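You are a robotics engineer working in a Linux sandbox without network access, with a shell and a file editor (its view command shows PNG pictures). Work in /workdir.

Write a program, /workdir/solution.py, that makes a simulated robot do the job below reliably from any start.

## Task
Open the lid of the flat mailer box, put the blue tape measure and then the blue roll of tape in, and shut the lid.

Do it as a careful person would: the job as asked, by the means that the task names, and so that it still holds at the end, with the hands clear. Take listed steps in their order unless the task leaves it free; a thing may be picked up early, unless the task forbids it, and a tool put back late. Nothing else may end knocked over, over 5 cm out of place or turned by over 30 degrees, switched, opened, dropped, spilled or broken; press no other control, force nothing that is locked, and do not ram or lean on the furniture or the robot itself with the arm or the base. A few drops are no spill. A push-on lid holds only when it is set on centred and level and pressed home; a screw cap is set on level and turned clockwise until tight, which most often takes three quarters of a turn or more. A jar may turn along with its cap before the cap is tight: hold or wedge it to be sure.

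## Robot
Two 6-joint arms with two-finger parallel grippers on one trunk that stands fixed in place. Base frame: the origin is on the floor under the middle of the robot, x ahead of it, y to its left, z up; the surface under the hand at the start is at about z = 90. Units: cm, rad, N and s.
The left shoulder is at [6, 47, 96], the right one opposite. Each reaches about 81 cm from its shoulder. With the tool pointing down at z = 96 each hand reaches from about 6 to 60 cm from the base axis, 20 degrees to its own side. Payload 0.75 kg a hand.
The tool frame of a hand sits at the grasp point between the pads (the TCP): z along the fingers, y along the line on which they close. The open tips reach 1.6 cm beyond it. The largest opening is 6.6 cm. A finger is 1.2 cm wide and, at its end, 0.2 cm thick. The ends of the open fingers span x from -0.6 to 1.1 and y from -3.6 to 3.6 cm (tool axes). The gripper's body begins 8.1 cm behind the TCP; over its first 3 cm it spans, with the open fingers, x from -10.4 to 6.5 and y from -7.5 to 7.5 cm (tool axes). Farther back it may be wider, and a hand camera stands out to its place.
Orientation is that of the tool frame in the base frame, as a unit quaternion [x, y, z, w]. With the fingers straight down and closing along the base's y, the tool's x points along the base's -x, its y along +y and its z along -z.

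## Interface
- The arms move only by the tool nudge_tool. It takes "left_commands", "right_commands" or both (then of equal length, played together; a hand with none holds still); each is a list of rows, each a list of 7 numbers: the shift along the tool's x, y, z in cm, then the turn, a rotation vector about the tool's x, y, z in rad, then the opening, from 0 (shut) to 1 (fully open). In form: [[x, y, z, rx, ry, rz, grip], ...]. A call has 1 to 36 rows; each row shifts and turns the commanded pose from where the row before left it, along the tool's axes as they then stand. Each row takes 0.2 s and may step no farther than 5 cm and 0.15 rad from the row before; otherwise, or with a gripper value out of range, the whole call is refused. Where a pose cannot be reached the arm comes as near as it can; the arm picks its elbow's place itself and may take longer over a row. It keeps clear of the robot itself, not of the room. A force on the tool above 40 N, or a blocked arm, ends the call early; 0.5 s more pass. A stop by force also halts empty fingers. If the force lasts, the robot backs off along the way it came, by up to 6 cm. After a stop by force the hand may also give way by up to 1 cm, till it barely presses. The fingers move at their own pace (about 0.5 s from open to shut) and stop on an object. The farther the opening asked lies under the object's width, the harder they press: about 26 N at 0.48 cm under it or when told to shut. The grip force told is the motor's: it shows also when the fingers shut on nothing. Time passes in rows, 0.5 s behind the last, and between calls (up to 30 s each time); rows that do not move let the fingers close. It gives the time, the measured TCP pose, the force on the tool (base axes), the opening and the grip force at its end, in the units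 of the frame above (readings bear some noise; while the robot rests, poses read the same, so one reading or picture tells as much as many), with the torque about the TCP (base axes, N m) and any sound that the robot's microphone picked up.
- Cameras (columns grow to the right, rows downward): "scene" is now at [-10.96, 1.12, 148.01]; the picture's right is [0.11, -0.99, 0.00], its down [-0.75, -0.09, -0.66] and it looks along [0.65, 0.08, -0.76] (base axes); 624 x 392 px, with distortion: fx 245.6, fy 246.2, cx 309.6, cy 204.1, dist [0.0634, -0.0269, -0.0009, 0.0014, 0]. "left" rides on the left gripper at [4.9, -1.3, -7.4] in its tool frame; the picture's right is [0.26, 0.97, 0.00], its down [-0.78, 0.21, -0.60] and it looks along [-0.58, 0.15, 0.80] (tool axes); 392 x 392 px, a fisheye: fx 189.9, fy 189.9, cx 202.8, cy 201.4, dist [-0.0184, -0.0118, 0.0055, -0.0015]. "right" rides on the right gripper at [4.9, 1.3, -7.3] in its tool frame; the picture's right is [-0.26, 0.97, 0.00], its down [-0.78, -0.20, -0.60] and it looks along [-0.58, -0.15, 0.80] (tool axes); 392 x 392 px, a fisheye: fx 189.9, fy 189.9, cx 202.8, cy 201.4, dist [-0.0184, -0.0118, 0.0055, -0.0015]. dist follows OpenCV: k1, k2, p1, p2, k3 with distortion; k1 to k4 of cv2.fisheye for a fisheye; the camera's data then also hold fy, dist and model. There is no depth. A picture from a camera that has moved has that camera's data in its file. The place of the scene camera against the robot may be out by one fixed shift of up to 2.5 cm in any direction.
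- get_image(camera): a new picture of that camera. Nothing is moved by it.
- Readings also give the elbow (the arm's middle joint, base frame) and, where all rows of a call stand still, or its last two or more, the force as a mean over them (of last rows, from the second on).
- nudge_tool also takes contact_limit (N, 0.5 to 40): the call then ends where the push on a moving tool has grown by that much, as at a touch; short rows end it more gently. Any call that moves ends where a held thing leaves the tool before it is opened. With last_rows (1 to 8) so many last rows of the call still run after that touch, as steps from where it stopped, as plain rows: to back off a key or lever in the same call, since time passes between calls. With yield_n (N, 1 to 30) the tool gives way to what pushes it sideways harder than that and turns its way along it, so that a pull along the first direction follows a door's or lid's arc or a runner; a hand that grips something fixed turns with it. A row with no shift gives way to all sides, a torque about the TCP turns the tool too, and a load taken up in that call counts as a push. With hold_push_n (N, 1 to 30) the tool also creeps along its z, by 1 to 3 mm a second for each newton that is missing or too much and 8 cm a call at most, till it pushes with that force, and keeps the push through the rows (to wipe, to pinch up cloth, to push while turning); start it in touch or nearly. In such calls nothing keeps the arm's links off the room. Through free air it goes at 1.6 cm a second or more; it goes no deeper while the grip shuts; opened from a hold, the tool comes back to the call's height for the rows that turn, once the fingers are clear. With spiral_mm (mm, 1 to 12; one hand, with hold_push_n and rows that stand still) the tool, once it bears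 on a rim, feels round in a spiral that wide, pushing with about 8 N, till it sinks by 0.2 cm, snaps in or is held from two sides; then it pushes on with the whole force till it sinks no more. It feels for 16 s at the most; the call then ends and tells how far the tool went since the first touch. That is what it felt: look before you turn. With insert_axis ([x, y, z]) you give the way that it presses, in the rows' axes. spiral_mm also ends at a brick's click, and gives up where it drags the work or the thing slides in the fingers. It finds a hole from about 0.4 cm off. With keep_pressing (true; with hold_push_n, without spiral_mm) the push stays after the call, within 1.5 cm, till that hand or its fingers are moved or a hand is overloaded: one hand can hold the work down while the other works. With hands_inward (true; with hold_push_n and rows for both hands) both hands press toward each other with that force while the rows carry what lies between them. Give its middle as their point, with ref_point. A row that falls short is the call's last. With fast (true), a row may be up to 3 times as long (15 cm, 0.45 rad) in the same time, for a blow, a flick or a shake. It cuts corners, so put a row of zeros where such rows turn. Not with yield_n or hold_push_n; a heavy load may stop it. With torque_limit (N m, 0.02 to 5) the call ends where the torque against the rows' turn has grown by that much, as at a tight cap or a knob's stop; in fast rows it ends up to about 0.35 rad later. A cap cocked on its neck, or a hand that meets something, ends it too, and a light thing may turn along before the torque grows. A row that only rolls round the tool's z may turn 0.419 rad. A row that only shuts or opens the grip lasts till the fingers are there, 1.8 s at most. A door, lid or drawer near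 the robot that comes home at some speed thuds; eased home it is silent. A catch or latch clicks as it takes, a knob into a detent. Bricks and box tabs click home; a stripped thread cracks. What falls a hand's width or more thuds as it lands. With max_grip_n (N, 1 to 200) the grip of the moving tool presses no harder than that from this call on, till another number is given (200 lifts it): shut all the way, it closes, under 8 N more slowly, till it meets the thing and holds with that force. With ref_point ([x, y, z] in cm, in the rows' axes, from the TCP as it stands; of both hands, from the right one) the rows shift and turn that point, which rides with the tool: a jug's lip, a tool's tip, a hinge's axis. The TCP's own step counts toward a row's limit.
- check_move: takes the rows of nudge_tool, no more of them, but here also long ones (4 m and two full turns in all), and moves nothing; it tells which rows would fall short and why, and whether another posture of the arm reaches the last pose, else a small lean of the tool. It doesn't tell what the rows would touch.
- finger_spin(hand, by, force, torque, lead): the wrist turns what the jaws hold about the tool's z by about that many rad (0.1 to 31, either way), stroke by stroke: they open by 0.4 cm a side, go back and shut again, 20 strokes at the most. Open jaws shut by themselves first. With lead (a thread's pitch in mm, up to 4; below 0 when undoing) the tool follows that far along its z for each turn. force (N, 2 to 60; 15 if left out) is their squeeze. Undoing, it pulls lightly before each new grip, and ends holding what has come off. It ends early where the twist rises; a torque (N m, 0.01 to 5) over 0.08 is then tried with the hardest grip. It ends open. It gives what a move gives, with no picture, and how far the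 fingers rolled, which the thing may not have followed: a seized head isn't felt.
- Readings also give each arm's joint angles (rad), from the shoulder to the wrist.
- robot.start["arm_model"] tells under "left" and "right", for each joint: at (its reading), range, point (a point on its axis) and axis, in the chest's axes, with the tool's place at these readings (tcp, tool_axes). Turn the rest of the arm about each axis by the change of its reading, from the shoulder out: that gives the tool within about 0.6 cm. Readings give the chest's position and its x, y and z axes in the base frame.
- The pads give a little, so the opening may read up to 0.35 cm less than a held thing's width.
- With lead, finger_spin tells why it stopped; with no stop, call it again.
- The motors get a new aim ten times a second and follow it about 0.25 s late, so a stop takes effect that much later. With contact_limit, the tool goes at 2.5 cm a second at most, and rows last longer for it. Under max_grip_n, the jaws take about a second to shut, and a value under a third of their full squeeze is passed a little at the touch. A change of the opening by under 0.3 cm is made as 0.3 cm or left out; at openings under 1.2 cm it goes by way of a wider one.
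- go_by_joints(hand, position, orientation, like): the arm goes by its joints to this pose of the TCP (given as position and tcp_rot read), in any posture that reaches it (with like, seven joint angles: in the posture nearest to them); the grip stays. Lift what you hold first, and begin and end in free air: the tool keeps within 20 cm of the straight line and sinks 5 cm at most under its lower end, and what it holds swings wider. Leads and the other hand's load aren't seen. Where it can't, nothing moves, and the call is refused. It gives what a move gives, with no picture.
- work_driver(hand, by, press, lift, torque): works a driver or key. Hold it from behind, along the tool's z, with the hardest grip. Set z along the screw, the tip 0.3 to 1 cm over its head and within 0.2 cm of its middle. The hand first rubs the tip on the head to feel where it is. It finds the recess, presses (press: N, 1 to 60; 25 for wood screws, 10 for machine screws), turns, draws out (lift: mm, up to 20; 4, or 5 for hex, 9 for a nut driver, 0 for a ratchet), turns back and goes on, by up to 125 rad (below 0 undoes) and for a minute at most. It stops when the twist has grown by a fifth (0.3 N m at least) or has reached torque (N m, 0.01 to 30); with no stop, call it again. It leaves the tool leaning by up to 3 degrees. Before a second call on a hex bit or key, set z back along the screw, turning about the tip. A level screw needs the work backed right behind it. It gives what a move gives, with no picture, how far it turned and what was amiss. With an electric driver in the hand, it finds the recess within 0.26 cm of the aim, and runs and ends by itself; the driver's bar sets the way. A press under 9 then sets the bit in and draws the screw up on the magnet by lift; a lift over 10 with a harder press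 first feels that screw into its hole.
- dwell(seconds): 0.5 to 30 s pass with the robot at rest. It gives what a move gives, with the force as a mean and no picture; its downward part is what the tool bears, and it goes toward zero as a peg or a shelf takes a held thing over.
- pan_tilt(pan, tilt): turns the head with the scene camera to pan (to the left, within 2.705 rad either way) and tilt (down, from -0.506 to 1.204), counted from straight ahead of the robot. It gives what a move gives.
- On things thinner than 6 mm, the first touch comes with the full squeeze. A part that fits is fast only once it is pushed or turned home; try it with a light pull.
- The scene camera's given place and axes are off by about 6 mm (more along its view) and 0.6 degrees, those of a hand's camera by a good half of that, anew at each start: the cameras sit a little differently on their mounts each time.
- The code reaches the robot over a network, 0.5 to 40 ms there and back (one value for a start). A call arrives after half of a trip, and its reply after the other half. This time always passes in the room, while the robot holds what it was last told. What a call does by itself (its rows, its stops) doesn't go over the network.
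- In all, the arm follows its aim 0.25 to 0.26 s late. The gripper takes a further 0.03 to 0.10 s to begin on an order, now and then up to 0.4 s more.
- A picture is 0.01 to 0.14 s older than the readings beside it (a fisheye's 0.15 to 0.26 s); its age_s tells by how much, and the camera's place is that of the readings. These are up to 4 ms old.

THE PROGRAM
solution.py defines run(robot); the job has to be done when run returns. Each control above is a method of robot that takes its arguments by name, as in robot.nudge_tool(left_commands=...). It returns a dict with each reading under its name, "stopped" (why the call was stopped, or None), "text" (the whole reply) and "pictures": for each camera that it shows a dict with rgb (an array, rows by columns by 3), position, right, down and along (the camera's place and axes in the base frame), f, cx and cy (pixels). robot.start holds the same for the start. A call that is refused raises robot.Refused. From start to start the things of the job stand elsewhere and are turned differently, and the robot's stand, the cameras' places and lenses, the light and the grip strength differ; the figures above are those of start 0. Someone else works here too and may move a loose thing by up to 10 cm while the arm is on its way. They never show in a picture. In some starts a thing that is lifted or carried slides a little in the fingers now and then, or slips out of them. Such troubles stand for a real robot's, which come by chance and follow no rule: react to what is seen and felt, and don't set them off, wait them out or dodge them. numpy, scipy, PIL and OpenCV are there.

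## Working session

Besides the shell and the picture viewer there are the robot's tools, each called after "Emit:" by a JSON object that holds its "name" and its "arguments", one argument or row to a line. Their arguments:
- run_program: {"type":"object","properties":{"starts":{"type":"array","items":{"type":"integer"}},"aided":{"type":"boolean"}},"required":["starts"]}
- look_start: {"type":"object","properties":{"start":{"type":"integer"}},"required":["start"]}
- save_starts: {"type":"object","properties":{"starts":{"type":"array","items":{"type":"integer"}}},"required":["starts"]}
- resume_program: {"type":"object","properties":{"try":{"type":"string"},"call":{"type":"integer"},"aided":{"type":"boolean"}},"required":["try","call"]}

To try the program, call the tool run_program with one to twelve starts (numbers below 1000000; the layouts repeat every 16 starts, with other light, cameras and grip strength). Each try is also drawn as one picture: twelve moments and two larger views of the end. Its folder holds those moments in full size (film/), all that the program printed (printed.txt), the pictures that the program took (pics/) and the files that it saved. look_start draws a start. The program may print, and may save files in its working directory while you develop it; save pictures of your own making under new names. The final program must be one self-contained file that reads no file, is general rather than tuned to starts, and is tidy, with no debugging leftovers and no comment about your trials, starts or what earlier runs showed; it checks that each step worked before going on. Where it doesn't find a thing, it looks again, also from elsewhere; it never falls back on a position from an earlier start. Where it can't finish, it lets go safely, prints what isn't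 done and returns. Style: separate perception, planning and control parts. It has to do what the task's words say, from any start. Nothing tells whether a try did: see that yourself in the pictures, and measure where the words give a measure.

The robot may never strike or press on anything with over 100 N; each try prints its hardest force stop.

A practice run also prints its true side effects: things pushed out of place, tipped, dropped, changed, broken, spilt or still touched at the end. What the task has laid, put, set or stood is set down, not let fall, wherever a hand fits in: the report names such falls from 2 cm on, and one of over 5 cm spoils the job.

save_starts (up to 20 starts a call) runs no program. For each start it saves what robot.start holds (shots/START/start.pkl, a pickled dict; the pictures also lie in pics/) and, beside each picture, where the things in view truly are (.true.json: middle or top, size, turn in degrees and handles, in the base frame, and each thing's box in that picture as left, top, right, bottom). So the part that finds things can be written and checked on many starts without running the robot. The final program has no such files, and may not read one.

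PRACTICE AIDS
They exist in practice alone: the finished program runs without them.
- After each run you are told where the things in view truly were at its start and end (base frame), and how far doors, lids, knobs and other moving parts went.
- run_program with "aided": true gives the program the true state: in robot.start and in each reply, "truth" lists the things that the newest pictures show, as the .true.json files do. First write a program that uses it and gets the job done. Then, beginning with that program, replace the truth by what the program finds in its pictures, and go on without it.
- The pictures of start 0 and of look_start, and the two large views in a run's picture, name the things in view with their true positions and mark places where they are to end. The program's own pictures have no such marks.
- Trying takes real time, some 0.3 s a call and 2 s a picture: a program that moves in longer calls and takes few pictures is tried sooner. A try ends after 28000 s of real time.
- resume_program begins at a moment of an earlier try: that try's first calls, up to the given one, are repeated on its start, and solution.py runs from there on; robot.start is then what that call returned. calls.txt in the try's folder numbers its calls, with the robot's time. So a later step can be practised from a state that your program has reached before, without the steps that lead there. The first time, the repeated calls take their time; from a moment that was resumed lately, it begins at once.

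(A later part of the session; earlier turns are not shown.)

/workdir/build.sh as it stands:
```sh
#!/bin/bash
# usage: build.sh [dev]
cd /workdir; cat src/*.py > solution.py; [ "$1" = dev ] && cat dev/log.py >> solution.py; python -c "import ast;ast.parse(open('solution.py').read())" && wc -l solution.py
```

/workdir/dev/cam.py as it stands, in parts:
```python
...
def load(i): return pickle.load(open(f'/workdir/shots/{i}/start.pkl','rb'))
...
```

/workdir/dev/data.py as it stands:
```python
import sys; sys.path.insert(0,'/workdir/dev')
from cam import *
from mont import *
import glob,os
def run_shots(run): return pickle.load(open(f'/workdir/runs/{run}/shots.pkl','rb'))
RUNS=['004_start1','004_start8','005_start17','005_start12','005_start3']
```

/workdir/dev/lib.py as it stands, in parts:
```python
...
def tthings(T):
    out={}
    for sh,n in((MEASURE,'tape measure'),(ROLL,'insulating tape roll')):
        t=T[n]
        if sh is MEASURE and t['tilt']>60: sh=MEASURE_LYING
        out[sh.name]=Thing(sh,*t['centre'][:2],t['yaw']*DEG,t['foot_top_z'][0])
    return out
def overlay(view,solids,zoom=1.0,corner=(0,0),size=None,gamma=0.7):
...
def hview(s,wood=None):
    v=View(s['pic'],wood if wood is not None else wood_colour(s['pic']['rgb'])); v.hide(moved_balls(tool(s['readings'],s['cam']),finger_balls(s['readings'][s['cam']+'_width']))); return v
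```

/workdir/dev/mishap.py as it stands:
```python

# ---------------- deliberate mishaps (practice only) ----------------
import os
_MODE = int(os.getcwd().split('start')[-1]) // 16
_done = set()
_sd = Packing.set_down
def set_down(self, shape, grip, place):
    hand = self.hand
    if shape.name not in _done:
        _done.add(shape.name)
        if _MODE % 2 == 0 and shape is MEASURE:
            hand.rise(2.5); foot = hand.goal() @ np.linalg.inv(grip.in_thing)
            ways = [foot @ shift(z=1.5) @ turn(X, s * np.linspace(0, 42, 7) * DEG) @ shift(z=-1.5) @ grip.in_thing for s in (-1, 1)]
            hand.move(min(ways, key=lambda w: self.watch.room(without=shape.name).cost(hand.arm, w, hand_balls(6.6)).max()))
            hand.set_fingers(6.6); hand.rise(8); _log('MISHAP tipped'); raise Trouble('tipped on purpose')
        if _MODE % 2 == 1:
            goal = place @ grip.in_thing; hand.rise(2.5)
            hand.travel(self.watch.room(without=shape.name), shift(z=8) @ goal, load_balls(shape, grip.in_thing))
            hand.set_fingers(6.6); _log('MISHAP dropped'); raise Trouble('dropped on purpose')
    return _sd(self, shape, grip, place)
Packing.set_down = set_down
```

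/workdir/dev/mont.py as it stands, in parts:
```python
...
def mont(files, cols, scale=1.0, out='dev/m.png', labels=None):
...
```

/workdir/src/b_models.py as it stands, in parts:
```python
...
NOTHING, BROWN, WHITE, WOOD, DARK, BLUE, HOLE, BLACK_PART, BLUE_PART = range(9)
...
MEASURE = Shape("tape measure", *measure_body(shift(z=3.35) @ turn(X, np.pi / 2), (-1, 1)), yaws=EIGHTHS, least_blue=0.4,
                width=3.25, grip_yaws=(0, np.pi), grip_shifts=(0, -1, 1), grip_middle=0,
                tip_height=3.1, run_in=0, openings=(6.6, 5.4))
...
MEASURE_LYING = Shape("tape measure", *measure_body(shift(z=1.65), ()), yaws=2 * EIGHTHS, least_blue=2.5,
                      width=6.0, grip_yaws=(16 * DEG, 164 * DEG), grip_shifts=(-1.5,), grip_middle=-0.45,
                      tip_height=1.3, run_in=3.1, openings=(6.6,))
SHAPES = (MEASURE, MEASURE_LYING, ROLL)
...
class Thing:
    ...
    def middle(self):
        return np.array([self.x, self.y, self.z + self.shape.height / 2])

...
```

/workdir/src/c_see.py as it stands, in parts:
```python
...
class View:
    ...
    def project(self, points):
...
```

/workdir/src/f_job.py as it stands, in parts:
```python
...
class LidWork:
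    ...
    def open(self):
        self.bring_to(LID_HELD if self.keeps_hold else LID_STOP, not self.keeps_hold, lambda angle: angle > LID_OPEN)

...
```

```bash
cd /workdir && r=$(ls -d runs/* | tail -1); cat $r/log.txt | sed 's/  */ /g; s/; the commanded.*//; s/ tilt 90 z \[90.0, 93.2\]//' | grep "TRIAL\|gripped\|lifted\|OK\|FAILED\|NOT" | cut -c1-170
```

```text
 FAILED the tape measure is not where it was
TRIAL err (0, 0, 0) side -1 lean 20 [30.2, 25.4, 91.6] yaw -65.0
 gripped 6.4 [30.3, 25.3, 91.6] yaw -65.0
 lifted 6.38 [29.9, 25.5, 98.0] yaw -66.0 tilt 91 z [96.2, 99.7]
 OK -0.3997303509156893 [38. 30. 90.] [37.3, 30.4, 91.6] yaw -129.0
TRIAL err (0, 0.5, 0) side -1 lean 20 [37.3, 30.4, 91.6] yaw -129.0
 gripped 6.1 [37.4, 29.5, 91.6] yaw -124.0
 lifted 6.1 [37.1, 29.5, 98.5] yaw -124.0 tilt 92 z [96.8, 100.3]
 OK -0.6797303509156905 [36.3 36.8 90. ] [36.6, 35.9, 91.6] yaw -64.0
TRIAL err (0, -0.5, 0) side -1 lean 20 [36.6, 35.9, 91.6] yaw -64.0
 gripped 6.25 [36.6, 35.3, 91.6] yaw -67.0
 lifted 6.25 [36.1, 35.4, 97.9] yaw -68.0 tilt 92 z [96.2, 99.7]
 OK -0.43973035091569557 [35.8 37.5 90. ] [36.1, 36.7, 91.6] yaw -67.0
TRIAL err (0.5, 0, 6) side -1 lean 20 [36.1, 36.7, 91.6] yaw -67.0
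 gripped 6.45 [36.5, 36.2, 91.6] yaw -67.0
 lifted 6.45 [35.9, 36.3, 97.8] yaw -67.0 tilt 92 z [96.1, 99.6]
 OK -0.2297303509156876 [31.4 35.1 90. ] [31.4, 34.6, 91.6] yaw -53.0
TRIAL err (-0.5, 0, -6) side -1 lean 20 [31.4, 34.6, 91.6] yaw -53.0
 gripped 6.17 [31.6, 34.7, 91.6] yaw -53.0
 FAILED the left hand was stopped: stopped in row 7 (left hand): the held thing left the tool
TRIAL err (0, 0.4, -6) side -1 lean 10 [30.8, 35.0, 91.6] yaw -56.0
 gripped 6.25 [31.5, 35.1, 91.6] yaw -54.0
 FAILED the left hand was stopped: stopped in row 7 (left hand): the held thing left the tool
TRIAL err (0, -0.4, 6) side -1 lean 10 [30.7, 35.3, 91.6] yaw -50.0
 gripped 6.28 [30.8, 34.9, 91.6] yaw -52.0
 lifted 6.28 [30.5, 34.8, 98.2] yaw -52.0 tilt 91 z [96.5, 100.0]
 OK -0.07670540025316086 [40.6 32.2 90. ] [41.2, 32.2, 91.6] yaw -3.0
TRIAL err (-0.4, -0.4, 0) side -1 lean 20 [41.2, 32.2, 91.6] yaw -3.0
 gripped 6.17 [41.4, 32.0, 91.6] yaw -2.0
 lifted 6.17 [41.2, 32.0, 97.5] yaw -2.0 tilt 89 z [95.7, 99.3]
 OK -0.16973035091568534 [41.9 35.6 90. ] [42.8, 35.6, 91.6] yaw -4.0
TRIAL err (0.4, 0.4, 0) side -1 lean 20 [42.8, 35.6, 91.6] yaw -4.0
 gripped 6.47 [43.1, 35.8, 91.6] yaw -1.0
 lifted 6.47 [42.9, 35.8, 97.4] yaw -1.0 tilt 89 z [95.6, 99.2]
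 OK -0.15973035091569443 [31.8 32.2 90. ] [32.0, 32.3, 91.6] yaw -12.0
TRIAL err (0, 0, 0) side -1 lean 20 [32.0, 32.3, 91.6] yaw -12.0
 gripped 6.42 [32.3, 32.2, 91.6] yaw -11.0
 lifted 6.42 [31.9, 32.3, 98.1] yaw -11.0 tilt 89 z [96.3, 99.9]
 OK 0.05026964908431353 [38.7 30.6 90. ] [38.7, 30.4, 91.6] yaw -55.0
TRIAL err (0, 0, 0) side -1 lean 20 [38.7, 30.4, 91.6] yaw -55.0
 gripped 6.4 [38.8, 30.4, 91.6] yaw -54.0
 lifted 6.4 [38.5, 30.5, 97.7] yaw -55.0 tilt 91 z [95.9, 99.5]
 OK -0.27973035091568477 [40. 33.4 90. ] [40.0, 33.1, 91.6] yaw -57.0
```

```bash
cd /workdir && sed -i 's/grip_shifts=(-1.5,)/grip_shifts=(-1.6,)/; s/run_in=3.1/run_in=3.0/' src/b_models.py && ./build.sh dev && cat dev/mishap.py >> solution.py
```

```text
1657 solution.py
```

Emit:
{"name": "run_program", "arguments": {
  "starts": [96,97,98,99,101,105],
  "aided": true
}}

```text
start 96: the program ran to its end; ended at 255 s after 122 calls; force stops 0; side effects: none; picture: runs/033_start96/film.png
truly, at the start (base frame, cm): white-lined mailer box lid middle [40.6, -5.4, 99.0], turned to -0.0 degrees (shut 0.0, open 150.0); tape measure middle [39.1, 37.8, 93.3], turned -23.0 degrees; white-lined mailer box middle [40.6, -5.4, 94.4], turned -92.0 degrees; insulating tape roll middle [34.7, 22.1, 90.9], turned -128.0 degrees; staple gun lever middle [59.8, 35.6, 103.2], turned to -0.0 degrees (shut 0.0, open 22.0); white-lined mailer box end flap middle [51.5, -29.0, 94.6], turned to 43.0 degrees (shut 0.0, open 120.0); tape gun middle [47.6, -69.9, 93.3], turned -86.0 degrees; cable reel fourth socket flap middle [61.8, 64.4, 106.4], turned to 0.0 degrees (shut 0.0, open 95.0); tape gun tape roll middle [54.8, -63.8, 92.8], turned to 0.1 degrees (shut 0.0, open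 360.0); staple gun middle [59.5, 33.6, 96.1], turned -99.0 degrees; cable reel first socket flap middle [65.4, 60.3, 109.6], turned to 0.0 degrees (shut 0.0, open 95.0); cable reel third socket flap middle [63.8, 62.0, 100.9], turned to -0.0 degrees (shut 0.0, open 95.0); cable reel second socket flap middle [67.5, 58.0, 104.1], turned to -0.0 degrees (shut 0.0, open 95.0); tape gun pressure roller middle [52.0, -75.3, 93.6], turned to -0.0 degrees (shut 0.0, open 360.0); staple gun magazine slider middle [57.9, 23.4, 91.6], slid to 0.0 (shut 0.0, open 9.0); tape gun middle [68.8, -48.6, 93.3], turned -112.0 degrees
truly, at the end (base frame, cm): white-lined mailer box lid middle [40.4, -5.4, 99.0], turned to -0.0 degrees (shut 0.0, open 150.0); tape measure middle [47.1, 3.9, 93.7], turned -38.0 degrees; white-lined mailer box middle [40.4, -5.4, 94.4], turned -92.0 degrees; insulating tape roll middle [37.2, 5.1, 91.3], turned -100.0 degrees; staple gun lever middle [59.8, 35.6, 103.2], turned to -0.0 degrees (shut 0.0, open 22.0); white-lined mailer box end flap middle [51.0, -29.2, 94.6], turned to 43.0 degrees (shut 0.0, open 120.0); tape gun middle [47.6, -69.9, 93.3], turned -86.0 degrees; cable reel fourth socket flap middle [61.8, 64.4, 106.4], turned to 0.0 degrees (shut 0.0, open 95.0); staple gun middle [59.5, 33.6, 96.1], turned -99.0 degrees; tape gun tape roll middle [54.8, -63.8, 92.8], turned to 0.1 degrees (shut 0.0, open 360.0); cable reel first socket flap middle [65.4, 60.3, 109.6], turned to 0.0 degrees (shut 0.0, open 95.0); cable reel third socket flap middle [63.8, 62.0, 100.9], turned to -0.0 degrees (shut 0.0, open 95.0); cable reel second socket flap middle [67.5, 58.0, 104.1], turned to -0.0 degrees (shut 0.0, open 95.0); tape gun pressure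 roller middle [52.0, -75.3, 93.6], turned to -0.0 degrees (shut 0.0, open 360.0); staple gun magazine slider middle [57.9, 23.4, 91.6], slid to 0.0 (shut 0.0, open 9.0); tape gun middle [68.8, -48.6, 93.3], turned -112.0 degrees
truly, parts that move: white-lined mailer box lid turns from 0 (shut) to 150 (open) degrees: -0 at the start, -0 to 101.3 on the way, -0 at the end; staple gun lever turns from 0 (shut) to 22 (open) degrees: -0 at the start, -0 to -0 on the way, -0 at the end; white-lined mailer box end flap turns from 0 (shut) to 120 (open) degrees: 43 at the start, 43 to 43 on the way, 43 at the end; cable reel fourth socket flap turns from 0 (shut) to 95 (open) degrees: 0 at the start, 0 to 0 on the way, 0 at the end; tape gun tape roll turns from 0 (shut) to 360 (open) degrees: 0.1 at the start, 0.1 to 0.1 on the way, 0.1 at the end; cable reel first socket flap turns from 0 (shut) to 95 (open) degrees: 0 at the start, 0 to 0 on the way, 0 at the end; cable reel third socket flap turns from 0 (shut) to 95 (open) degrees: -0 at the start, -0 to -0 on the way, -0 at the end; cable reel second socket flap turns from 0 (shut) to 95 (open) degrees: -0 at the start, -0 to -0 on the way, -0 at the end
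Trying the tape measure again: tipped on purpose.
Done: both things are in the box, and its lid is shut.

start 97: the program ran to its end; ended at 427 s after 187 calls; force stops 0; side effects: none; picture: runs/033_start97/film.png
truly, at the start (base frame, cm): white-lined mailer box lid middle [42.8, -4.5, 99.0], turned to -0.0 degrees (shut 0.0, open 150.0); tape measure middle [33.9, 31.7, 93.3], turned 115.0 degrees; white-lined mailer box middle [42.8, -4.5, 94.4], turned 87.0 degrees; insulating tape roll middle [43.9, 31.7, 90.9], turned -40.0 degrees; staple gun lever middle [54.8, 35.6, 103.2], turned to -0.0 degrees (shut 0.0, open 22.0); cable reel fourth socket flap middle [56.8, 64.4, 106.4], turned to 0.0 degrees (shut 0.0, open 95.0); cable reel first socket flap middle [60.4, 60.3, 109.6], turned to 0.0 degrees (shut 0.0, open 95.0); tape gun middle [42.6, -69.9, 93.3], turned -86.0 degrees; staple gun middle [54.5, 33.6, 96.1], turned -99.0 degrees; tape gun tape roll middle [49.8, -63.8, 92.8], turned to 0.1 degrees (shut 0.0, open 360.0); white-lined mailer box end flap middle [32.4, 19.4, 94.6], turned to 43.0 degrees (shut 0.0, open 120.0); cable reel third socket flap middle [58.8, 62.0, 100.9], turned to -0.0 degrees (shut 0.0, open 95.0); cable reel second socket flap middle [62.5, 58.0, 104.1], turned to -0.0 degrees (shut 0.0, open 95.0); tape gun pressure roller middle [47.0, -75.3, 93.6], turned to -0.0 degrees (shut 0.0, open 360.0); tape gun middle [63.8, -48.6, 93.3], turned -112.0 degrees; staple gun magazine slider middle [52.9, 23.4, 91.6], slid to 0.0 (shut 0.0, open 9.0)
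truly, at the end (base frame, cm): white-lined mailer box lid middle [43.7, -4.9, 99.0], turned to -0.0 degrees (shut 0.0, open 150.0); tape measure middle [42.5, -3.9, 92.0], turned 112.0 degrees; white-lined mailer box middle [43.7, -4.9, 94.4], turned 85.0 degrees; insulating tape roll middle [42.8, 5.4, 91.3], turned -35.0 degrees; staple gun lever middle [54.8, 35.6, 103.2], turned to -0.0 degrees (shut 0.0, open 22.0); marker cap middle [42.8, -86.0, 91.0], turned -84.0 degrees; sachet middle [42.8, -94.5, 90.8]; cable reel fourth socket flap middle [56.8, 64.4, 106.4], turned to 0.0 degrees (shut 0.0, open 95.0); cable reel first socket flap middle [60.4, 60.3, 109.6], turned to 0.0 degrees (shut 0.0, open 95.0); staple gun middle [54.5, 33.6, 96.1], turned -99.0 degrees; tape gun middle [42.6, -69.9, 93.3], turned -86.0 degrees; white-lined mailer box end flap middle [34.2, 19.3, 94.6], turned to 43.0 degrees (shut 0.0, open 120.0); tape gun pressure roller middle [47.0, -75.3, 93.6], turned to -0.0 degrees (shut 0.0, open 360.0); cable reel third socket flap middle [58.8, 62.0, 100.9], turned to -0.0 degrees (shut 0.0, open 95.0); sachet middle [36.4, -111.4, 90.8]; cable reel second socket flap middle [62.5, 58.0, 104.1], turned to -0.0 degrees (shut 0.0, open 95.0)
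truly, parts that move: white-lined mailer box lid turns from 0 (shut) to 150 (open) degrees: -0 at the start, -0 to 150 on the way, -0 at the end; staple gun lever turns from 0 (shut) to 22 (open) degrees: -0 at the start, -0 to -0 on the way, -0 at the end; cable reel fourth socket flap turns from 0 (shut) to 95 (open) degrees: 0 at the start, 0 to 0 on the way, 0 at the end; cable reel first socket flap turns from 0 (shut) to 95 (open) degrees: 0 at the start, 0 to 0 on the way, 0 at the end; tape gun tape roll turns from 0 (shut) to 360 (open) degrees: 0.1 at the start, 0.1 to 0.1 on the way, 0.1 at the end; white-lined mailer box end flap turns from 0 (shut) to 120 (open) degrees: 43 at the start, 43 to 43 on the way, 43 at the end; cable reel third socket flap turns from 0 (shut) to 95 (open) degrees: -0 at the start, -0 to -0 on the way, -0 at the end; cable reel second socket flap turns from 0 (shut) to 95 (open) degrees: -0 at the start, -0 to -0 on the way, -0 at the end
Trying the tape measure again: tipped on purpose.
Trying the tape measure again: the left hand was stopped: stopped in row 5 (left hand): the held thing left the tool; the commanded pose is now the measured one.
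Trying the tape measure again: the fingers closed to 0.0 cm.
Done: both things are in the box, and its lid is shut.

start 98: the program ran to its end; ended at 312 s after 145 calls; force stops 0; side effects: none; picture: runs/033_start98/film.png
truly, at the start (base frame, cm): white-lined mailer box lid middle [41.1, -12.3, 99.0], turned to -0.0 degrees (shut 0.0, open 150.0); tape measure middle [45.4, 20.0, 93.3], turned -146.0 degrees; white-lined mailer box middle [41.1, -12.3, 94.4], turned 85.0 degrees; insulating tape roll middle [32.8, 19.5, 90.9], turned -123.0 degrees; cable reel fourth socket flap middle [61.8, 59.4, 106.4], turned to 0.0 degrees (shut 0.0, open 95.0); staple gun lever middle [59.8, 30.6, 103.2], turned to -0.0 degrees (shut 0.0, open 22.0); cable reel first socket flap middle [65.4, 55.3, 109.6], turned to 0.0 degrees (shut 0.0, open 95.0); cable reel third socket flap middle [63.8, 57.0, 100.9], turned to -0.0 degrees (shut 0.0, open 95.0); tape gun middle [47.6, -74.9, 93.3], turned -86.0 degrees; cable reel second socket flap middle [67.5, 53.0, 104.1], turned to -0.0 degrees (shut 0.0, open 95.0); staple gun middle [59.5, 28.6, 96.1], turned -99.0 degrees; tape gun tape roll middle [54.8, -68.8, 92.8], turned to 0.1 degrees (shut 0.0, open 360.0); white-lined mailer box end flap middle [31.5, 11.9, 94.6], turned to 43.0 degrees (shut 0.0, open 120.0); order box long front flap middle [65.4, -25.0, 104.6], turned to 108.0 degrees (shut 0.0, open 190.0); cable reel drum middle [70.4, 61.3, 105.2], turned to 0.0 degrees (shut 0.0, open 360.0); tape gun middle [68.8, -53.6, 93.3], turned -112.0 degrees
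truly, at the end (base frame, cm): white-lined mailer box lid middle [42.7, -13.2, 99.0], turned to -0.0 degrees (shut 0.0, open 150.0); tape measure middle [38.6, 1.8, 92.0], turned -85.0 degrees; white-lined mailer box middle [42.7, -13.2, 94.4], turned 81.0 degrees; insulating tape roll middle [50.2, -1.2, 91.3], turned -114.0 degrees; cable reel fourth socket flap middle [61.8, 59.4, 106.4], turned to 0.0 degrees (shut 0.0, open 95.0); marker cap middle [47.8, -91.0, 91.0], turned -84.0 degrees; tape gun middle [47.6, -74.9, 93.3], turned -86.0 degrees; staple gun lever middle [59.8, 30.6, 103.2], turned to -0.0 degrees (shut 0.0, open 22.0); cable reel first socket flap middle [65.4, 55.3, 109.6], turned to 0.0 degrees (shut 0.0, open 95.0); sachet middle [47.8, -99.5, 90.8]; cable reel third socket flap middle [63.8, 57.0, 100.9], turned to -0.0 degrees (shut 0.0, open 95.0); tape gun pressure roller middle [52.0, -80.3, 93.6], turned to -0.0 degrees (shut 0.0, open 360.0); cable reel second socket flap middle [67.5, 53.0, 104.1], turned to -0.0 degrees (shut 0.0, open 95.0); staple gun middle [59.5, 28.6, 96.1], turned -99.0 degrees; marker pen middle [53.2, -90.4, 90.8], turned -84.0 degrees; sachet middle [41.4, -116.4, 90.8]
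truly, parts that move: white-lined mailer box lid turns from 0 (shut) to 150 (open) degrees: -0 at the start, -0 to 150 on the way, -0 at the end; cable reel fourth socket flap turns from 0 (shut) to 95 (open) degrees: 0 at the start, 0 to 0 on the way, 0 at the end; staple gun lever turns from 0 (shut) to 22 (open) degrees: -0 at the start, -0 to -0 on the way, -0 at the end; cable reel first socket flap turns from 0 (shut) to 95 (open) degrees: 0 at the start, 0 to 0 on the way, 0 at the end; cable reel third socket flap turns from 0 (shut) to 95 (open) degrees: -0 at the start, -0 to -0 on the way, -0 at the end; cable reel second socket flap turns from 0 (shut) to 95 (open) degrees: -0 at the start, -0 to -0 on the way, -0 at the end; tape gun tape roll turns from 0 (shut) to 360 (open) degrees: 0.1 at the start, 0.1 to 0.1 on the way, 0.1 at the end; white-lined mailer box end flap turns from 0 (shut) to 120 (open) degrees: 43 at the start, 43 to 43 on the way, 43 at the end
Trying the tape measure again: tipped on purpose.
Done: both things are in the box, and its lid is shut.

start 99: the program ran to its end; ended at 248 s after 120 calls; force stops 0; side effects: none; picture: runs/033_start99/film.png
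truly, at the start (base frame, cm): white-lined mailer box lid middle [38.9, -14.7, 99.0], turned to -0.0 degrees (shut 0.0, open 150.0); tape measure middle [46.0, 38.2, 93.3], turned -10.0 degrees; white-lined mailer box middle [38.9, -14.7, 94.4], turned -93.0 degrees; insulating tape roll middle [32.0, 34.9, 90.9], turned 153.0 degrees; white-lined mailer box end flap middle [49.1, -38.6, 94.6], turned to 43.0 degrees (shut 0.0, open 120.0); staple gun lever middle [54.8, 35.6, 103.2], turned to -0.0 degrees (shut 0.0, open 22.0); cable reel fourth socket flap middle [56.8, 64.4, 106.4], turned to 0.0 degrees (shut 0.0, open 95.0); tape gun middle [42.6, -69.9, 93.3], turned -86.0 degrees; cable reel first socket flap middle [60.4, 60.3, 109.6], turned to 0.0 degrees (shut 0.0, open 95.0); staple gun middle [54.5, 33.6, 96.1], turned -99.0 degrees; tape gun tape roll middle [49.8, -63.8, 92.8], turned to 0.1 degrees (shut 0.0, open 360.0); cable reel third socket flap middle [58.8, 62.0, 100.9], turned to -0.0 degrees (shut 0.0, open 95.0); cable reel second socket flap middle [62.5, 58.0, 104.1], turned to -0.0 degrees (shut 0.0, open 95.0); tape gun pressure roller middle [47.0, -75.3, 93.6], turned to -0.0 degrees (shut 0.0, open 360.0); tape gun middle [63.8, -48.6, 93.3], turned -112.0 degrees; staple gun magazine slider middle [52.9, 23.4, 91.6], slid to 0.0 (shut 0.0, open 9.0)
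truly, at the end (base frame, cm): white-lined mailer box lid middle [39.0, -14.7, 99.0], turned to -0.0 degrees (shut 0.0, open 150.0); tape measure middle [45.5, -4.5, 93.7], turned -42.0 degrees; white-lined mailer box middle [39.0, -14.7, 94.4], turned -93.0 degrees; insulating tape roll middle [35.7, -3.9, 91.3], turned 132.0 degrees; staple gun lever middle [54.8, 35.6, 103.2], turned to -0.0 degrees (shut 0.0, open 22.0); white-lined mailer box end flap middle [49.3, -38.6, 94.6], turned to 43.0 degrees (shut 0.0, open 120.0); cable reel fourth socket flap middle [56.8, 64.4, 106.4], turned to 0.0 degrees (shut 0.0, open 95.0); cable reel first socket flap middle [60.4, 60.3, 109.6], turned to 0.0 degrees (shut 0.0, open 95.0); staple gun middle [54.5, 33.6, 96.1], turned -99.0 degrees; tape gun middle [42.6, -69.9, 93.3], turned -86.0 degrees; tape gun tape roll middle [49.8, -63.8, 92.8], turned to 0.1 degrees (shut 0.0, open 360.0); cable reel third socket flap middle [58.8, 62.0, 100.9], turned to -0.0 degrees (shut 0.0, open 95.0); cable reel second socket flap middle [62.5, 58.0, 104.1], turned to -0.0 degrees (shut 0.0, open 95.0); tape gun pressure roller middle [47.0, -75.3, 93.6], turned to -0.0 degrees (shut 0.0, open 360.0); tape gun middle [63.8, -48.6, 93.3], turned -112.0 degrees; staple gun magazine slider middle [52.9, 23.4, 91.6], slid to 0.0 (shut 0.0, open 9.0)
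truly, parts that move: white-lined mailer box lid turns from 0 (shut) to 150 (open) degrees: -0 at the start, -0 to 97.7 on the way, -0 at the end; white-lined mailer box end flap turns from 0 (shut) to 120 (open) degrees: 43 at the start, 43 to 43 on the way, 43 at the end; staple gun lever turns from 0 (shut) to 22 (open) degrees: -0 at the start, -0 to -0 on the way, -0 at the end; cable reel fourth socket flap turns from 0 (shut) to 95 (open) degrees: 0 at the start, 0 to 0 on the way, 0 at the end; cable reel first socket flap turns from 0 (shut) to 95 (open) degrees: 0 at the start, 0 to 0 on the way, 0 at the end; tape gun tape roll turns from 0 (shut) to 360 (open) degrees: 0.1 at the start, 0.1 to 0.1 on the way, 0.1 at the end; cable reel third socket flap turns from 0 (shut) to 95 (open) degrees: -0 at the start, -0 to -0 on the way, -0 at the end; cable reel second socket flap turns from 0 (shut) to 95 (open) degrees: -0 at the start, -0 to -0 on the way, -0 at the end
Trying the tape measure again: tipped on purpose.
Done: both things are in the box, and its lid is shut.

start 101: the program ran to its end; ended at 394 s after 180 calls; force stops 0; side effects: mailer was pushed out of place; picture: runs/033_start101/film.png
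truly, at the start (base frame, cm): white-lined mailer box lid middle [43.7, -9.6, 99.0], turned to -0.0 degrees (shut 0.0, open 150.0); tape measure middle [42.6, 19.8, 93.3], turned 93.0 degrees; white-lined mailer box middle [43.7, -9.6, 94.4], turned 97.0 degrees; insulating tape roll middle [50.4, 23.1, 90.9], turned -23.0 degrees; staple gun lever middle [59.8, 35.6, 103.2], turned to -0.0 degrees (shut 0.0, open 22.0); tape gun middle [47.6, -69.9, 93.3], turned -86.0 degrees; cable reel fourth socket flap middle [61.8, 64.4, 106.4], turned to 0.0 degrees (shut 0.0, open 95.0); tape gun tape roll middle [54.8, -63.8, 92.8], turned to 0.1 degrees (shut 0.0, open 360.0); staple gun middle [59.5, 33.6, 96.1], turned -99.0 degrees; cable reel first socket flap middle [65.4, 60.3, 109.6], turned to 0.0 degrees (shut 0.0, open 95.0); cable reel third socket flap middle [63.8, 62.0, 100.9], turned to -0.0 degrees (shut 0.0, open 95.0); cable reel second socket flap middle [67.5, 58.0, 104.1], turned to -0.0 degrees (shut 0.0, open 95.0); white-lined mailer box end flap middle [29.3, 12.1, 94.6], turned to 43.0 degrees (shut 0.0, open 120.0); tape gun pressure roller middle [52.0, -75.3, 93.6], turned to -0.0 degrees (shut 0.0, open 360.0); staple gun magazine slider middle [57.9, 23.4, 91.6], slid to 0.0 (shut 0.0, open 9.0); tape gun middle [68.8, -48.6, 93.3], turned -112.0 degrees
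truly, at the end (base frame, cm): white-lined mailer box lid middle [43.2, -19.7, 99.0], turned to -0.0 degrees (shut 0.0, open 150.0); tape measure middle [39.0, -0.7, 93.7], turned -83.0 degrees; white-lined mailer box middle [43.2, -19.7, 94.4], turned 91.0 degrees; insulating tape roll middle [50.0, -6.6, 91.3], turned -85.0 degrees; staple gun lever middle [59.8, 35.6, 103.2], turned to -0.0 degrees (shut 0.0, open 22.0); marker cap middle [47.8, -86.0, 91.0], turned -84.0 degrees; sachet middle [47.8, -94.5, 90.8]; cable reel fourth socket flap middle [61.8, 64.4, 106.4], turned to 0.0 degrees (shut 0.0, open 95.0); tape gun middle [47.6, -69.9, 93.3], turned -86.0 degrees; sachet middle [41.4, -111.4, 90.8]; staple gun middle [59.5, 33.6, 96.1], turned -99.0 degrees; cable reel first socket flap middle [65.4, 60.3, 109.6], turned to 0.0 degrees (shut 0.0, open 95.0); tape gun pressure roller middle [52.0, -75.3, 93.6], turned to -0.0 degrees (shut 0.0, open 360.0); cable reel third socket flap middle [63.8, 62.0, 100.9], turned to -0.0 degrees (shut 0.0, open 95.0); cable reel second socket flap middle [67.5, 58.0, 104.1], turned to -0.0 degrees (shut 0.0, open 95.0); marker pen middle [53.2, -85.4, 90.8], turned -84.0 degrees
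truly, parts that move: white-lined mailer box lid turns from 0 (shut) to 150 (open) degrees: -0 at the start, -0 to 150 on the way, -0 at the end; staple gun lever turns from 0 (shut) to 22 (open) degrees: -0 at the start, -0 to -0 on the way, -0 at the end; cable reel fourth socket flap turns from 0 (shut) to 95 (open) degrees: 0 at the start, 0 to 0 on the way, 0 at the end; tape gun tape roll turns from 0 (shut) to 360 (open) degrees: 0.1 at the start, 0.1 to 0.1 on the way, 0.1 at the end; cable reel first socket flap turns from 0 (shut) to 95 (open) degrees: 0 at the start, 0 to 0 on the way, 0 at the end; cable reel third socket flap turns from 0 (shut) to 95 (open) degrees: -0 at the start, -0 to -0 on the way, -0 at the end; cable reel second socket flap turns from 0 (shut) to 95 (open) degrees: -0 at the start, -0 to -0 on the way, -0 at the end; white-lined mailer box end flap turns from 0 (shut) to 120 (open) degrees: 43 at the start, 43 to 49.3 on the way, 49.3 at the end
Trying the tape measure again: the fingers met something on their way down.
Trying the tape measure again: the left hand was stopped: out of reach.
Trying the roll of tape again: the fingers closed to 0.0 cm.
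Done: both things are in the box, and its lid is shut.

start 105: the program ran to its end; ended at 751 s after 225 calls; force stops 0; side effects: none; picture: runs/033_start105/film.png
truly, at the start (base frame, cm): white-lined mailer box lid middle [42.3, -16.0, 99.0], turned to -0.0 degrees (shut 0.0, open 150.0); tape measure middle [31.4, 27.3, 93.3], turned 10.0 degrees; white-lined mailer box middle [42.3, -16.0, 94.4], turned 85.0 degrees; insulating tape roll middle [30.2, 19.9, 90.9], turned 92.0 degrees; cable reel fourth socket flap middle [56.8, 59.4, 106.4], turned to 0.0 degrees (shut 0.0, open 95.0); cable reel first socket flap middle [60.4, 55.3, 109.6], turned to 0.0 degrees (shut 0.0, open 95.0); staple gun lever middle [54.8, 30.6, 103.2], turned to -0.0 degrees (shut 0.0, open 22.0); cable reel third socket flap middle [58.8, 57.0, 100.9], turned to -0.0 degrees (shut 0.0, open 95.0); cable reel second socket flap middle [62.5, 53.0, 104.1], turned to -0.0 degrees (shut 0.0, open 95.0); staple gun middle [54.5, 28.6, 96.1], turned -99.0 degrees; tape gun middle [42.6, -74.9, 93.3], turned -86.0 degrees; tape gun tape roll middle [49.8, -68.8, 92.8], turned to 0.1 degrees (shut 0.0, open 360.0); order box long front flap middle [60.4, -25.0, 104.6], turned to 108.0 degrees (shut 0.0, open 190.0); cable reel drum middle [65.4, 61.3, 105.2], turned to 0.0 degrees (shut 0.0, open 360.0); tape gun middle [63.8, -53.6, 93.3], turned -112.0 degrees; order box short right flap middle [70.0, -37.7, 104.2], turned to 102.0 degrees (shut 0.0, open 190.0)
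truly, at the end (base frame, cm): white-lined mailer box lid middle [17.4, -11.8, 106.2], turned to 150.0 degrees (shut 0.0, open 150.0); tape measure middle [26.5, 30.1, 91.6], turned 52.0 degrees; white-lined mailer box middle [44.1, -16.1, 94.4], turned 81.0 degrees; insulating tape roll middle [30.2, 19.9, 90.9], turned 92.0 degrees; cable reel fourth socket flap middle [56.8, 59.4, 106.4], turned to 0.0 degrees (shut 0.0, open 95.0); marker cap middle [42.8, -91.0, 91.0], turned -84.0 degrees; tape gun middle [42.6, -74.9, 93.3], turned -86.0 degrees; cable reel first socket flap middle [60.4, 55.3, 109.6], turned to 0.0 degrees (shut 0.0, open 95.0); staple gun lever middle [54.8, 30.6, 103.2], turned to -0.0 degrees (shut 0.0, open 22.0); cable reel third socket flap middle [58.8, 57.0, 100.9], turned to -0.0 degrees (shut 0.0, open 95.0); tape gun pressure roller middle [47.0, -80.3, 93.6], turned to -0.0 degrees (shut 0.0, open 360.0); cable reel second socket flap middle [62.5, 53.0, 104.1], turned to -0.0 degrees (shut 0.0, open 95.0); staple gun middle [54.5, 28.6, 96.1], turned -99.0 degrees; marker pen middle [48.2, -90.4, 90.8], turned -84.0 degrees; sachet middle [36.4, -116.4, 90.8]; cable reel drum middle [65.4, 61.3, 105.2], turned to 0.0 degrees (shut 0.0, open 360.0)
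truly, parts that move: white-lined mailer box lid turns from 0 (shut) to 150 (open) degrees: -0 at the start, -0 to 150 on the way, 150 at the end; cable reel fourth socket flap turns from 0 (shut) to 95 (open) degrees: 0 at the start, 0 to 0 on the way, 0 at the end; cable reel first socket flap turns from 0 (shut) to 95 (open) degrees: 0 at the start, 0 to 0 on the way, 0 at the end; staple gun lever turns from 0 (shut) to 22 (open) degrees: -0 at the start, -0 to -0 on the way, -0 at the end; cable reel third socket flap turns from 0 (shut) to 95 (open) degrees: -0 at the start, -0 to -0 on the way, -0 at the end; cable reel second socket flap turns from 0 (shut) to 95 (open) degrees: -0 at the start, -0 to -0 on the way, -0 at the end; tape gun tape roll turns from 0 (shut) to 360 (open) degrees: 0.1 at the start, 0.1 to 0.1 on the way, 0.1 at the end; order box long front flap turns from 0 (shut) to 190 (open) degrees: 108 at the start, 108 to 108 on the way, 108 at the end
Trying the tape measure again: tipped on purpose.
Trying the tape measure again: the fingers closed to 0.0 cm.
Trying the tape measure again: the tape measure does not stay where it is.
Trying the tape measure again: the tape measure does not stay where it is.
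Trying the tape measure again: the tape measure does not stay where it is.
Trying the tape measure again: the tape measure does not stay where it is.
Trying the tape measure again: the tape measure does not stay where it is.
Trying the tape measure again: the tape measure does not stay where it is.
Stopped, as the tape measure could not be put in. Not done: put the tape measure in, put the roll of tape in, shut the lid.
```

```bash
cd /workdir/dev && r=$(ls ../runs | tail -1 | cut -c1-3); for d in ../runs/${r}_*; do echo == $d; sed 's/  */ /g; s/; the commanded.*//' $d/log.txt | grep "tapeL\|MISHAP\|STOP\|fingers 0\|lower False" | cut -c1-150; done
```

```text
== ../runs/033_start101
 #45 STOP stopped in row 3 (left hand): the force on the tool changed by as much as was asked
 #46 STOP stopped in row 6 (left hand): the force on the tool changed by as much as was asked
#46 s16 lower False [0.1 0.1 1.5] [ 16.4 -15.5 4.4]
#62 s20 fingers 0 3.17 at [43. 18.6 96. ] lean 18
#91 s25 fingers 0 3.17 at [43.4 18.5 96. ] lean 19
#119 s31 fingers 0 0.0 at [48.6 22.5 93.1] lean 45
#146 s36 fingers 0 4.95 at [51.1 22.2 93. ] lean 44
== ../runs/033_start105
#50 s16 fingers 0 3.19 at [30.1 27. 95.8] lean 45
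MISHAP tipped
#60 s19 survey tapeL [30. 30.6 90. 19.7] err [-0.6 -0. 0. 9.7] roll [29.8 20. 90. 0. ] err [-0.4 0.1 0. 0. ]
#64 s20 close tapeL [30.2 31. 90.5 9.5] err [-0.4 0.4 0.5 -0.5] hand [ 37.2 30.9 100.8]
#68 s21 close tapeL [30.5 31.2 90.8 21.1] err [-0.1 0.6 0.8 11.1] hand [35.3 30.1 97. ]
#81 s21 fingers 0 0.0 at [32.6 30.9 94.2] lean 37
#87 s23 survey tapeL [26.1 30.1 90. 47.1] err [-0.4 0. 0. -4.9] roll [29.8 20. 90. 0. ] err [-0.4 0.1 0. 0. ]
#91 s24 close tapeL [ 26. 30.4 90.5 -38.9] err [-0.5 0.3 0.5 89.1] hand [ 32.8 34.1 100.4]
#95 s25 close tapeL [26.4 29.8 90.4 53. ] err [-0.1 -0.3 0.4 1. ] hand [ 19.2 32.9 101.3]
#99 s26 close tapeL [26.1 30.5 90.5 59. ] err [-0.4 0.4 0.5 7. ] hand [ 32.9 34.3 101.1]
#103 s27 close tapeL [26.1 30.5 90.6 70.8] err [-0.4 0.4 0.6 18.8] hand [30.3 33.9 96.7]
#106 s28 close tapeL [ 26. 30.5 90.5 161.6] err [ -0.5 0.4 0.5 -70.4] hand [ 30.9 36.7 100.8]
#112 s30 survey tapeL [26.1 30.1 90. 47.2] err [-0.4 0. 0. -4.8] roll [29.8 20. 90. 0. ] err [-0.4 0.1 0. 0. ]
#116 s31 close tapeL [ 25.9 30.3 90.4 -37.2] err [ -0.6 0.2 0.4 -89.2] hand [ 32.7 34. 100.5]
#120 s32 close tapeL [26.4 29.9 90.4 53.6] err [-0.1 -0.2 0.4 1.6] hand [ 19.1 32.6 101.2]
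#124 s33 close tapeL [ 25.9 30.3 90.4 -37.5] err [ -0.6 0.2 0.4 -89.5] hand [ 32.6 34.4 100.9]
#128 s34 close tapeL [26.5 29.8 90.3 53.5] err [ 0. -0.3 0.3 1.5] hand [ 19. 32.6 101.3]
#134 s36 survey tapeL [26.1 30.1 90. 46.2] err [-0.4 0. 0. -5.8] roll [29.8 20. 90. 0. ] err [-0.4 0.1 0. 0. ]
#138 s37 close tapeL [ 25.9 30.3 90.4 -38.3] err [-0.6 0.2 0.4 89.7] hand [ 32.8 33.8 100.5]
#142 s38 close tapeL [26.4 29.8 90.4 51.5] err [-0.1 -0.3 0.4 -0.5] hand [ 19.1 32.5 101.3]
#146 s39 close tapeL [26.1 30.4 90.4 62. ] err [-0.4 0.3 0.4 10. ] hand [ 32.9 33.9 101.2]
#149 s40 close tapeL [26. 30.4 90.6 76.5] err [-0.5 0.3 0.6 24.5] hand [30.1 34. 96.5]
#152 s41 close tapeL [ 26. 30.5 90.5 165.1] err [ -0.5 0.4 0.5 -66.9] hand [ 30.2 36.9 100.7]
#158 s43 survey tapeL [26.1 30.1 90. 47.1] err [-0.4 0. 0. -4.9] roll [29.8 19.9 90. 0. ] err [-0.4 0. 0. 0. ]
#162 s44 close tapeL [ 25.9 30.4 90.5 -36.8] err [ -0.6 0.3 0.5 -88.8] hand [ 32.8 34. 100.6]
#166 s45 close tapeL [26.5 29.8 90.3 51.4] err [-0. -0.3 0.3 -0.6] hand [ 19. 32.2 101.3]
#170 s46 close tapeL [ 25.9 30.4 90.4 -36.8] err [ -0.6 0.3 0.4 -88.8] hand [ 32.8 34. 100.9]
#174 s47 close tapeL [26.5 29.8 90.4 51.3] err [ 0. -0.3 0.4 -0.7] hand [ 19. 32.3 101.3]
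#179 s49 survey tapeL [26. 30.1 90. 44.9] err [-0.5 -0. 0. -7.1] roll [29.8 20. 90. 0. ] err [-0.4 0.1 0. 0. ]
#183 s50 close tapeL [ 26. 30.4 90.4 -39.4] err [-0.5 0.3 0.4 88.6] hand [ 32.8 33.6 100.5]
#187 s51 close tapeL [26.4 29.8 90.4 53.7] err [-0.1 -0.3 0.4 1.7] hand [ 19.1 32.6 101.4]
#191 s52 close tapeL [26.2 30.6 90.6 59. ] err [-0.3 0.5 0.6 7. ] hand [ 32.8 34.2 101.2]
#194 s53 close tapeL [25.9 30.3 90.5 69.8] err [-0.6 0.2 0.5 17.8] hand [30.4 33.9 96.7]
#197 s54 close tapeL [ 26. 30.4 90.4 159.2] err [ -0.5 0.3 0.4 -72.8] hand [ 30.8 36.3 100.7]
#203 s56 survey tapeL [26.1 30.1 90. 47.2] err [-0.4 0. 0. -4.8] roll [29.8 19.9 90. 0. ] err [-0.4 0. 0. 0. ]
#207 s57 close tapeL [ 25.9 30.4 90.5 -31.4] err [ -0.6 0.3 0.5 -83.4] hand [ 32.7 33.9 100.5]
#211 s58 close tapeL [26.6 29.8 90.3 54.1] err [ 0.1 -0.3 0.3 2.1] hand [ 18.9 31.7 101.3]
#215 s59 close tapeL [26.1 30.4 90.5 64.2] err [-0.4 0.3 0.5 12.2] hand [ 32.7 34.3 100.9]
#218 s60 close tapeL [26.1 30.6 90.7 71.1] err [-0.4 0.5 0.7 19.1] hand [29.9 34.1 96.7]
#221 s61 close tapeL [ 26. 30.4 90.4 159.1] err [ -0.5 0.3 0.4 -72.9] hand [ 30.9 36.7 100.9]
== ../runs/033_start96
#40 s15 fingers 0 3.18 at [38.6 37.5 95.4] lean 28
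MISHAP tipped
#66 s20 fingers 0 3.18 at [37.1 35.7 95.4] lean 28
#96 s26 fingers 0 5.07 at [34.4 21.5 92.1] lean 10
== ../runs/033_start97
#44 s16 fingers 0 3.23 at [33.5 31.6 95.7] lean 28
MISHAP tipped
#54 s19 survey roll [44.3 32.1 90. 0. ] err [0.4 0.4 0. 0. ] tapeL [ 36.8 33. 90. -61.7] err [0.7 0.3 0. 0.3]
#57 s20 close tapeL [ 36.6 32.1 89.9 -61.8] err [ 0.5 -0.6 -0.1 0.2] hand [ 31.7 37.6 101.5]
#61 s21 close tapeL [ 36.6 32.3 90. -70.4] err [ 0.5 -0.4 0. -8.4] hand [32.8 35.3 96.4]
#69 s21 fingers 0 6.3 at [35.1 33.7 93.3] lean 28
 #71 STOP stopped in row 5 (left hand): the held thing left the tool
#76 s24 survey roll [44.4 32.1 90. 0. ] err [0.5 0.4 0. 0. ] tapeL [ 34.5 31.7 90. -88.7] err [ 0.4 0.5 0. -0.7]
#79 s25 close tapeL [ 34.3 30.4 89.9 -82.7] err [ 0.2 -0.8 -0.1 5.3] hand [ 32.2 38. 101.5]
#83 s26 close tapeL [ 34.4 30.6 90.1 -81. ] err [ 0.3 -0.6 0.1 7. ] hand [31.9 34.7 96.4]
#93 s26 fingers 0 0.0 at [33.1 32.4 93.2] lean 28
#98 s28 survey roll [44.4 32.1 90. 0. ] err [0.5 0.4 0. 0. ] tapeL [ 35.4 27.5 90. 152.6] err [ 0.4 0.5 0. -89.4]
#101 s29 close tapeL [ 35.4 26.3 89.9 -113.8] err [ 0.4 -0.7 -0.1 4.2] hand [ 30.9 32.5 101.4]
#104 s30 close tapeL [ 34.8 26. 89.9 -20.5] err [ -0.2 -1. -0.1 -82.5] hand [ 35.7 33. 101. ]
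#107 s31 close tapeL [ 35.4 27.1 89.7 -114.5] err [ 0.4 0.1 -0.3 3.5] hand [ 30.3 26.1 100.9]
#110 s32 close tapeL [ 34.8 26.1 89.8 -114.2] err [-0.2 -0.9 -0.2 3.8] hand [ 36. 33.7 101.1]
#114 s33 close tapeL [ 34.9 26.2 90.1 -128.2] err [ -0.1 -0.8 0.1 -10.2] hand [35.1 31. 96.3]
#122 s33 fingers 0 6.54 at [35.5 28.3 93.3] lean 28
#134 s35 close tapeL [ 42.8 -4.5 90.2 -64.8] err [-0.1 -0.7 -0.2 4.2] hand [ 42.2 -2.3 101.5]
#151 s39 fingers 0 5.68 at [43.7 31.4 92.2] lean 20
== ../runs/033_start98
#45 s16 fingers 0 3.19 at [45.2 20. 95.5] lean 20
MISHAP tipped
#55 s19 survey roll [33.1 20.1 90. 0. ] err [0.3 0.6 0. 0. ] tapeL [43.6 23. 90. 20.4] err [ 0.5 0.8 0. -13.6]
#58 s20 close tapeL [42.9 22.8 89.5 37.9] err [-0.2 0.6 -0.5 3.9] hand [ 39.9 19.6 100.4]
#62 s21 close tapeL [42.9 21.6 90.1 37.9] err [-0.2 -0.6 0.1 3.9] hand [ 48.1 24.6 100.7]
#66 s22 close tapeL [42.8 21.8 90.2 38.1] err [-0.3 -0.4 0.2 4.1] hand [47.4 23. 96.5]
#79 s22 fingers 0 6.24 at [44.5 21.9 93.4] lean 11
#90 s24 close tapeL [38.4 1.8 90.4 95.7] err [-0.3 -0. -0. 0.7] hand [ 38.8 3.8 103.3]
#109 s28 fingers 0 5.37 at [32.8 19.8 92.7] lean 36
== ../runs/033_start99
#42 s15 fingers 0 3.22 at [44.5 37.6 95.9] lean 36
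MISHAP tipped
#67 s20 fingers 0 3.19 at [44.2 36.2 95.8] lean 37
#95 s26 fingers 0 4.96 at [31.2 34.8 92.6] lean 20
```

```bash
cd /workdir/dev && sed 's/  */ /g; s/; the commanded.*//' ../runs/033_start101/log.txt | cut -c1-150 | sed -n 10,48p; cat shots.py; python - <<'E'
from lib import *
S=pickle.load(open('../runs/033_start105/shots.pkl','rb'))['shots']
ims=[]
for i in (20,21,24,25,26,27,28,39):
    s=S[i]; v=hview(s); T=tthings(s['truth'])[MEASURE.name]
    c=v.project(T.middle())-70
    ims.append(overlay(v,[],2.8,c,(392,392),0.6))
    e=np.clip((np.stack([v.evidence[BLUE],v.evidence[DARK],v.evidence[BLACK_PART]],-1)+1)*127*v.clear[...,None],0,255).astype(np.uint8)
    ims.append(cv2.warpAffine(e,np.column_stack([np.eye(2),-c])*2.8,(392,392)))
mont(ims,4,1.0,'m0.png')
E
```

```text
#22 s8 box [ 46.2 -10.2 2.6 53.7] err [ 0.4 -0.2 0.6 -0.9]
#24 s9 box [ 46.4 -10.1 2.5 84.7] err [ 0.6 -0. 0.5 1.1]
#26 s10 box [ 46.2 -10.3 2.9 120. ] err [ 0.4 -0.2 0.9 -1.3]
#28 s11 box [ 45.8 -10.4 2.3 150. ] err [ 0. -0.3 0.3 0. ]
#30 s12 box [ 45.8 -10.4 2.2 150. ] err [-0. -0.3 0.2 0. ]
#33 s13 box [ 45.8 -10.3 2.2 150. ] err [-0. -0.2 0.2 0. ]
#34 s14 survey tape [43.1 19.9 90. 90.2] err [ 0.5 0.1 0. -2.8]
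#37 s15 close tape [43. 18.6 90.6 98.7] err [ 0.4 -1.2 0.6 5.7] hand [ 43.1 18.6 104.5]
#40 s16 close tape [43. 18.9 90.7 98.3] err [ 0.4 -0.9 0.7 5.3] hand [ 42.9 18.3 100.6]
 #45 STOP stopped in row 3 (left hand): the force on the tool changed by as much as was asked
 #46 STOP stopped in row 6 (left hand): the force on the tool changed by as much as was asked
#46 s16 lower False [0.1 0.1 1.5] [ 16.4 -15.5 4.4]
#47 s16 fingers 6.6 6.6 at [43.1 18.9 97.8] lean 21
#50 s17 box [ 45.8 -10.3 2.2 150. ] err [ 0. -0.2 0.2 0. ]
#51 s18 survey tape [43. 19.9 90. 90.1] err [ 0.4 0.1 0. -2.9]
#54 s19 close tape [43.1 18.6 90.6 97.9] err [ 0.5 -1.2 0.6 4.9] hand [ 42.9 19.2 105.4]
#58 s20 close tape [43. 18.7 90.9 99.1] err [ 0.4 -1.1 0.9 6.1] hand [ 43.1 18.6 100.6]
#60 s20 lower True [ 0. -0.1 0.2] [ 2.9 -4.1 6.2]
#62 s20 fingers 0 3.17 at [43. 18.6 96. ] lean 18
#63 s21 box [ 45.6 -10.3 2.5 149.4] err [-0.2 -0.2 0.5 -0.6]
#73 s21 touch_down [ 0. -0.1 0.2] aim [ 0. 0. -1.2] [ 10.2 -11. 22. ]
#74 s21 fingers 6.6 6.58 at [43.1 18.5 95.2] lean 19
#77 s22 box [ 45.8 -10.3 2.3 150. ] err [ 0. -0.2 0.3 0. ]
#78 s23 survey tape [ 43.3 19.9 90. -87.5] err [ 0.4 0. 0. -3.5]
#81 s24 close tape [ 43.3 18.7 90.7 -80.1] err [ 0.4 -1.2 0.7 3.9] hand [ 43. 18.8 104.8]
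#85 s25 close tape [ 43.3 18.7 91. -78.4] err [ 0.4 -1.2 1. 5.6] hand [ 43.2 18.5 100.6]
#88 s25 lower True [ 0.1 -0. 0.2] [ 5.1 -4.8 5.6]
#91 s25 fingers 0 3.17 at [43.4 18.5 96. ] lean 19
#92 s26 box [ 45.8 -10.3 2.3 150. ] err [-0. -0.2 0.3 0. ]
#98 s26 touch_down [-0. -0.1 1.2] aim [0. 0. 0.2] [ 11. -12.7 15.3]
#99 s26 fingers 5.25 5.28 at [38.6 0.1 96.2] lean 21
#102 s27 close tape [ 38.7 -0.9 90.4 102.1] err [-0.3 -0.2 -0. 5.1] hand [ 38.2 0.4 105.9]
#105 s28 box [ 43.2 -20.1 1.1 150. ] err [-0. -0.4 0.1 0. ]
#106 s29 survey roll [50.4 23.3 90. 0. ] err [0. 0.2 0. 0. ]
#109 s30 close roll [49.3 22.3 90.6 0. ] err [-1.1 -0.8 0.6 0. ] hand [44.8 23.2 99.8]
#113 s31 close roll [49.1 22.5 90.7 0. ] err [-1.3 -0.6 0.7 0. ] hand [46.4 22.4 95.7]
#115 s31 lower True [ 0.2 -0.2 0.4] [ 0.9 -2.1 7.5]
#119 s31 fingers 0 0.0 at [48.6 22.5 93.1] lean 45
#120 s31 fingers 6.6 6.58 at [48.6 22.5 93.1] lean 45
"""Shows logged shots with the program's beliefs drawn in: shots.py RUN i j k ... [-z zoom]"""
from lib import *
def load_run(run): return pickle.load(open(glob.glob(f'/workdir/runs/{run}')[0]+'/shots.pkl','rb'))
def things_of(s): return {k:Thing(SHAPES[v[0]],*v[1:]) for k,v in s['things'].items()}
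class FakeLink:
    def __init__(s,start,r): s.start=start; s.readings=r
def shot_view(d,s,mask=True):
    wood=wood_colour([t for t in d['shots'] if t['cam']==s['cam']][0]['pic']['rgb'])
    if s['cam']=='scene':
        v=View(s['pic'],wood,s['offset'])
        if mask:
            for side in('left','right'): v.hide(Hand(FakeLink(d['start'],s['readings']),side).balls())
        return v
    return hview(s,wood) if mask else View(s['pic'],wood)
if __name__=='__main__':
    d=load_run(sys.argv[1]); ims=[];lab=[]
    for i in map(int,sys.argv[2:]):
        s=d['shots'][i]; v=shot_view(d,s); im=overlay(v,([Box(**s['box'])] if s['box'] else [])+list(things_of(s).values()))
        im[v.clear==0]=(im[v.clear==0]*0.7+np.array([0,0,50])).astype(np.uint8)
        ims.append(cv2.copyMakeBorder(im,0,0,0,624-im.shape[1],cv2.BORDER_CONSTANT)); lab.append(f"s{i} #{s['n']}")
    mont(ims,2,1.2,'/workdir/dev/m0.png',lab)
```

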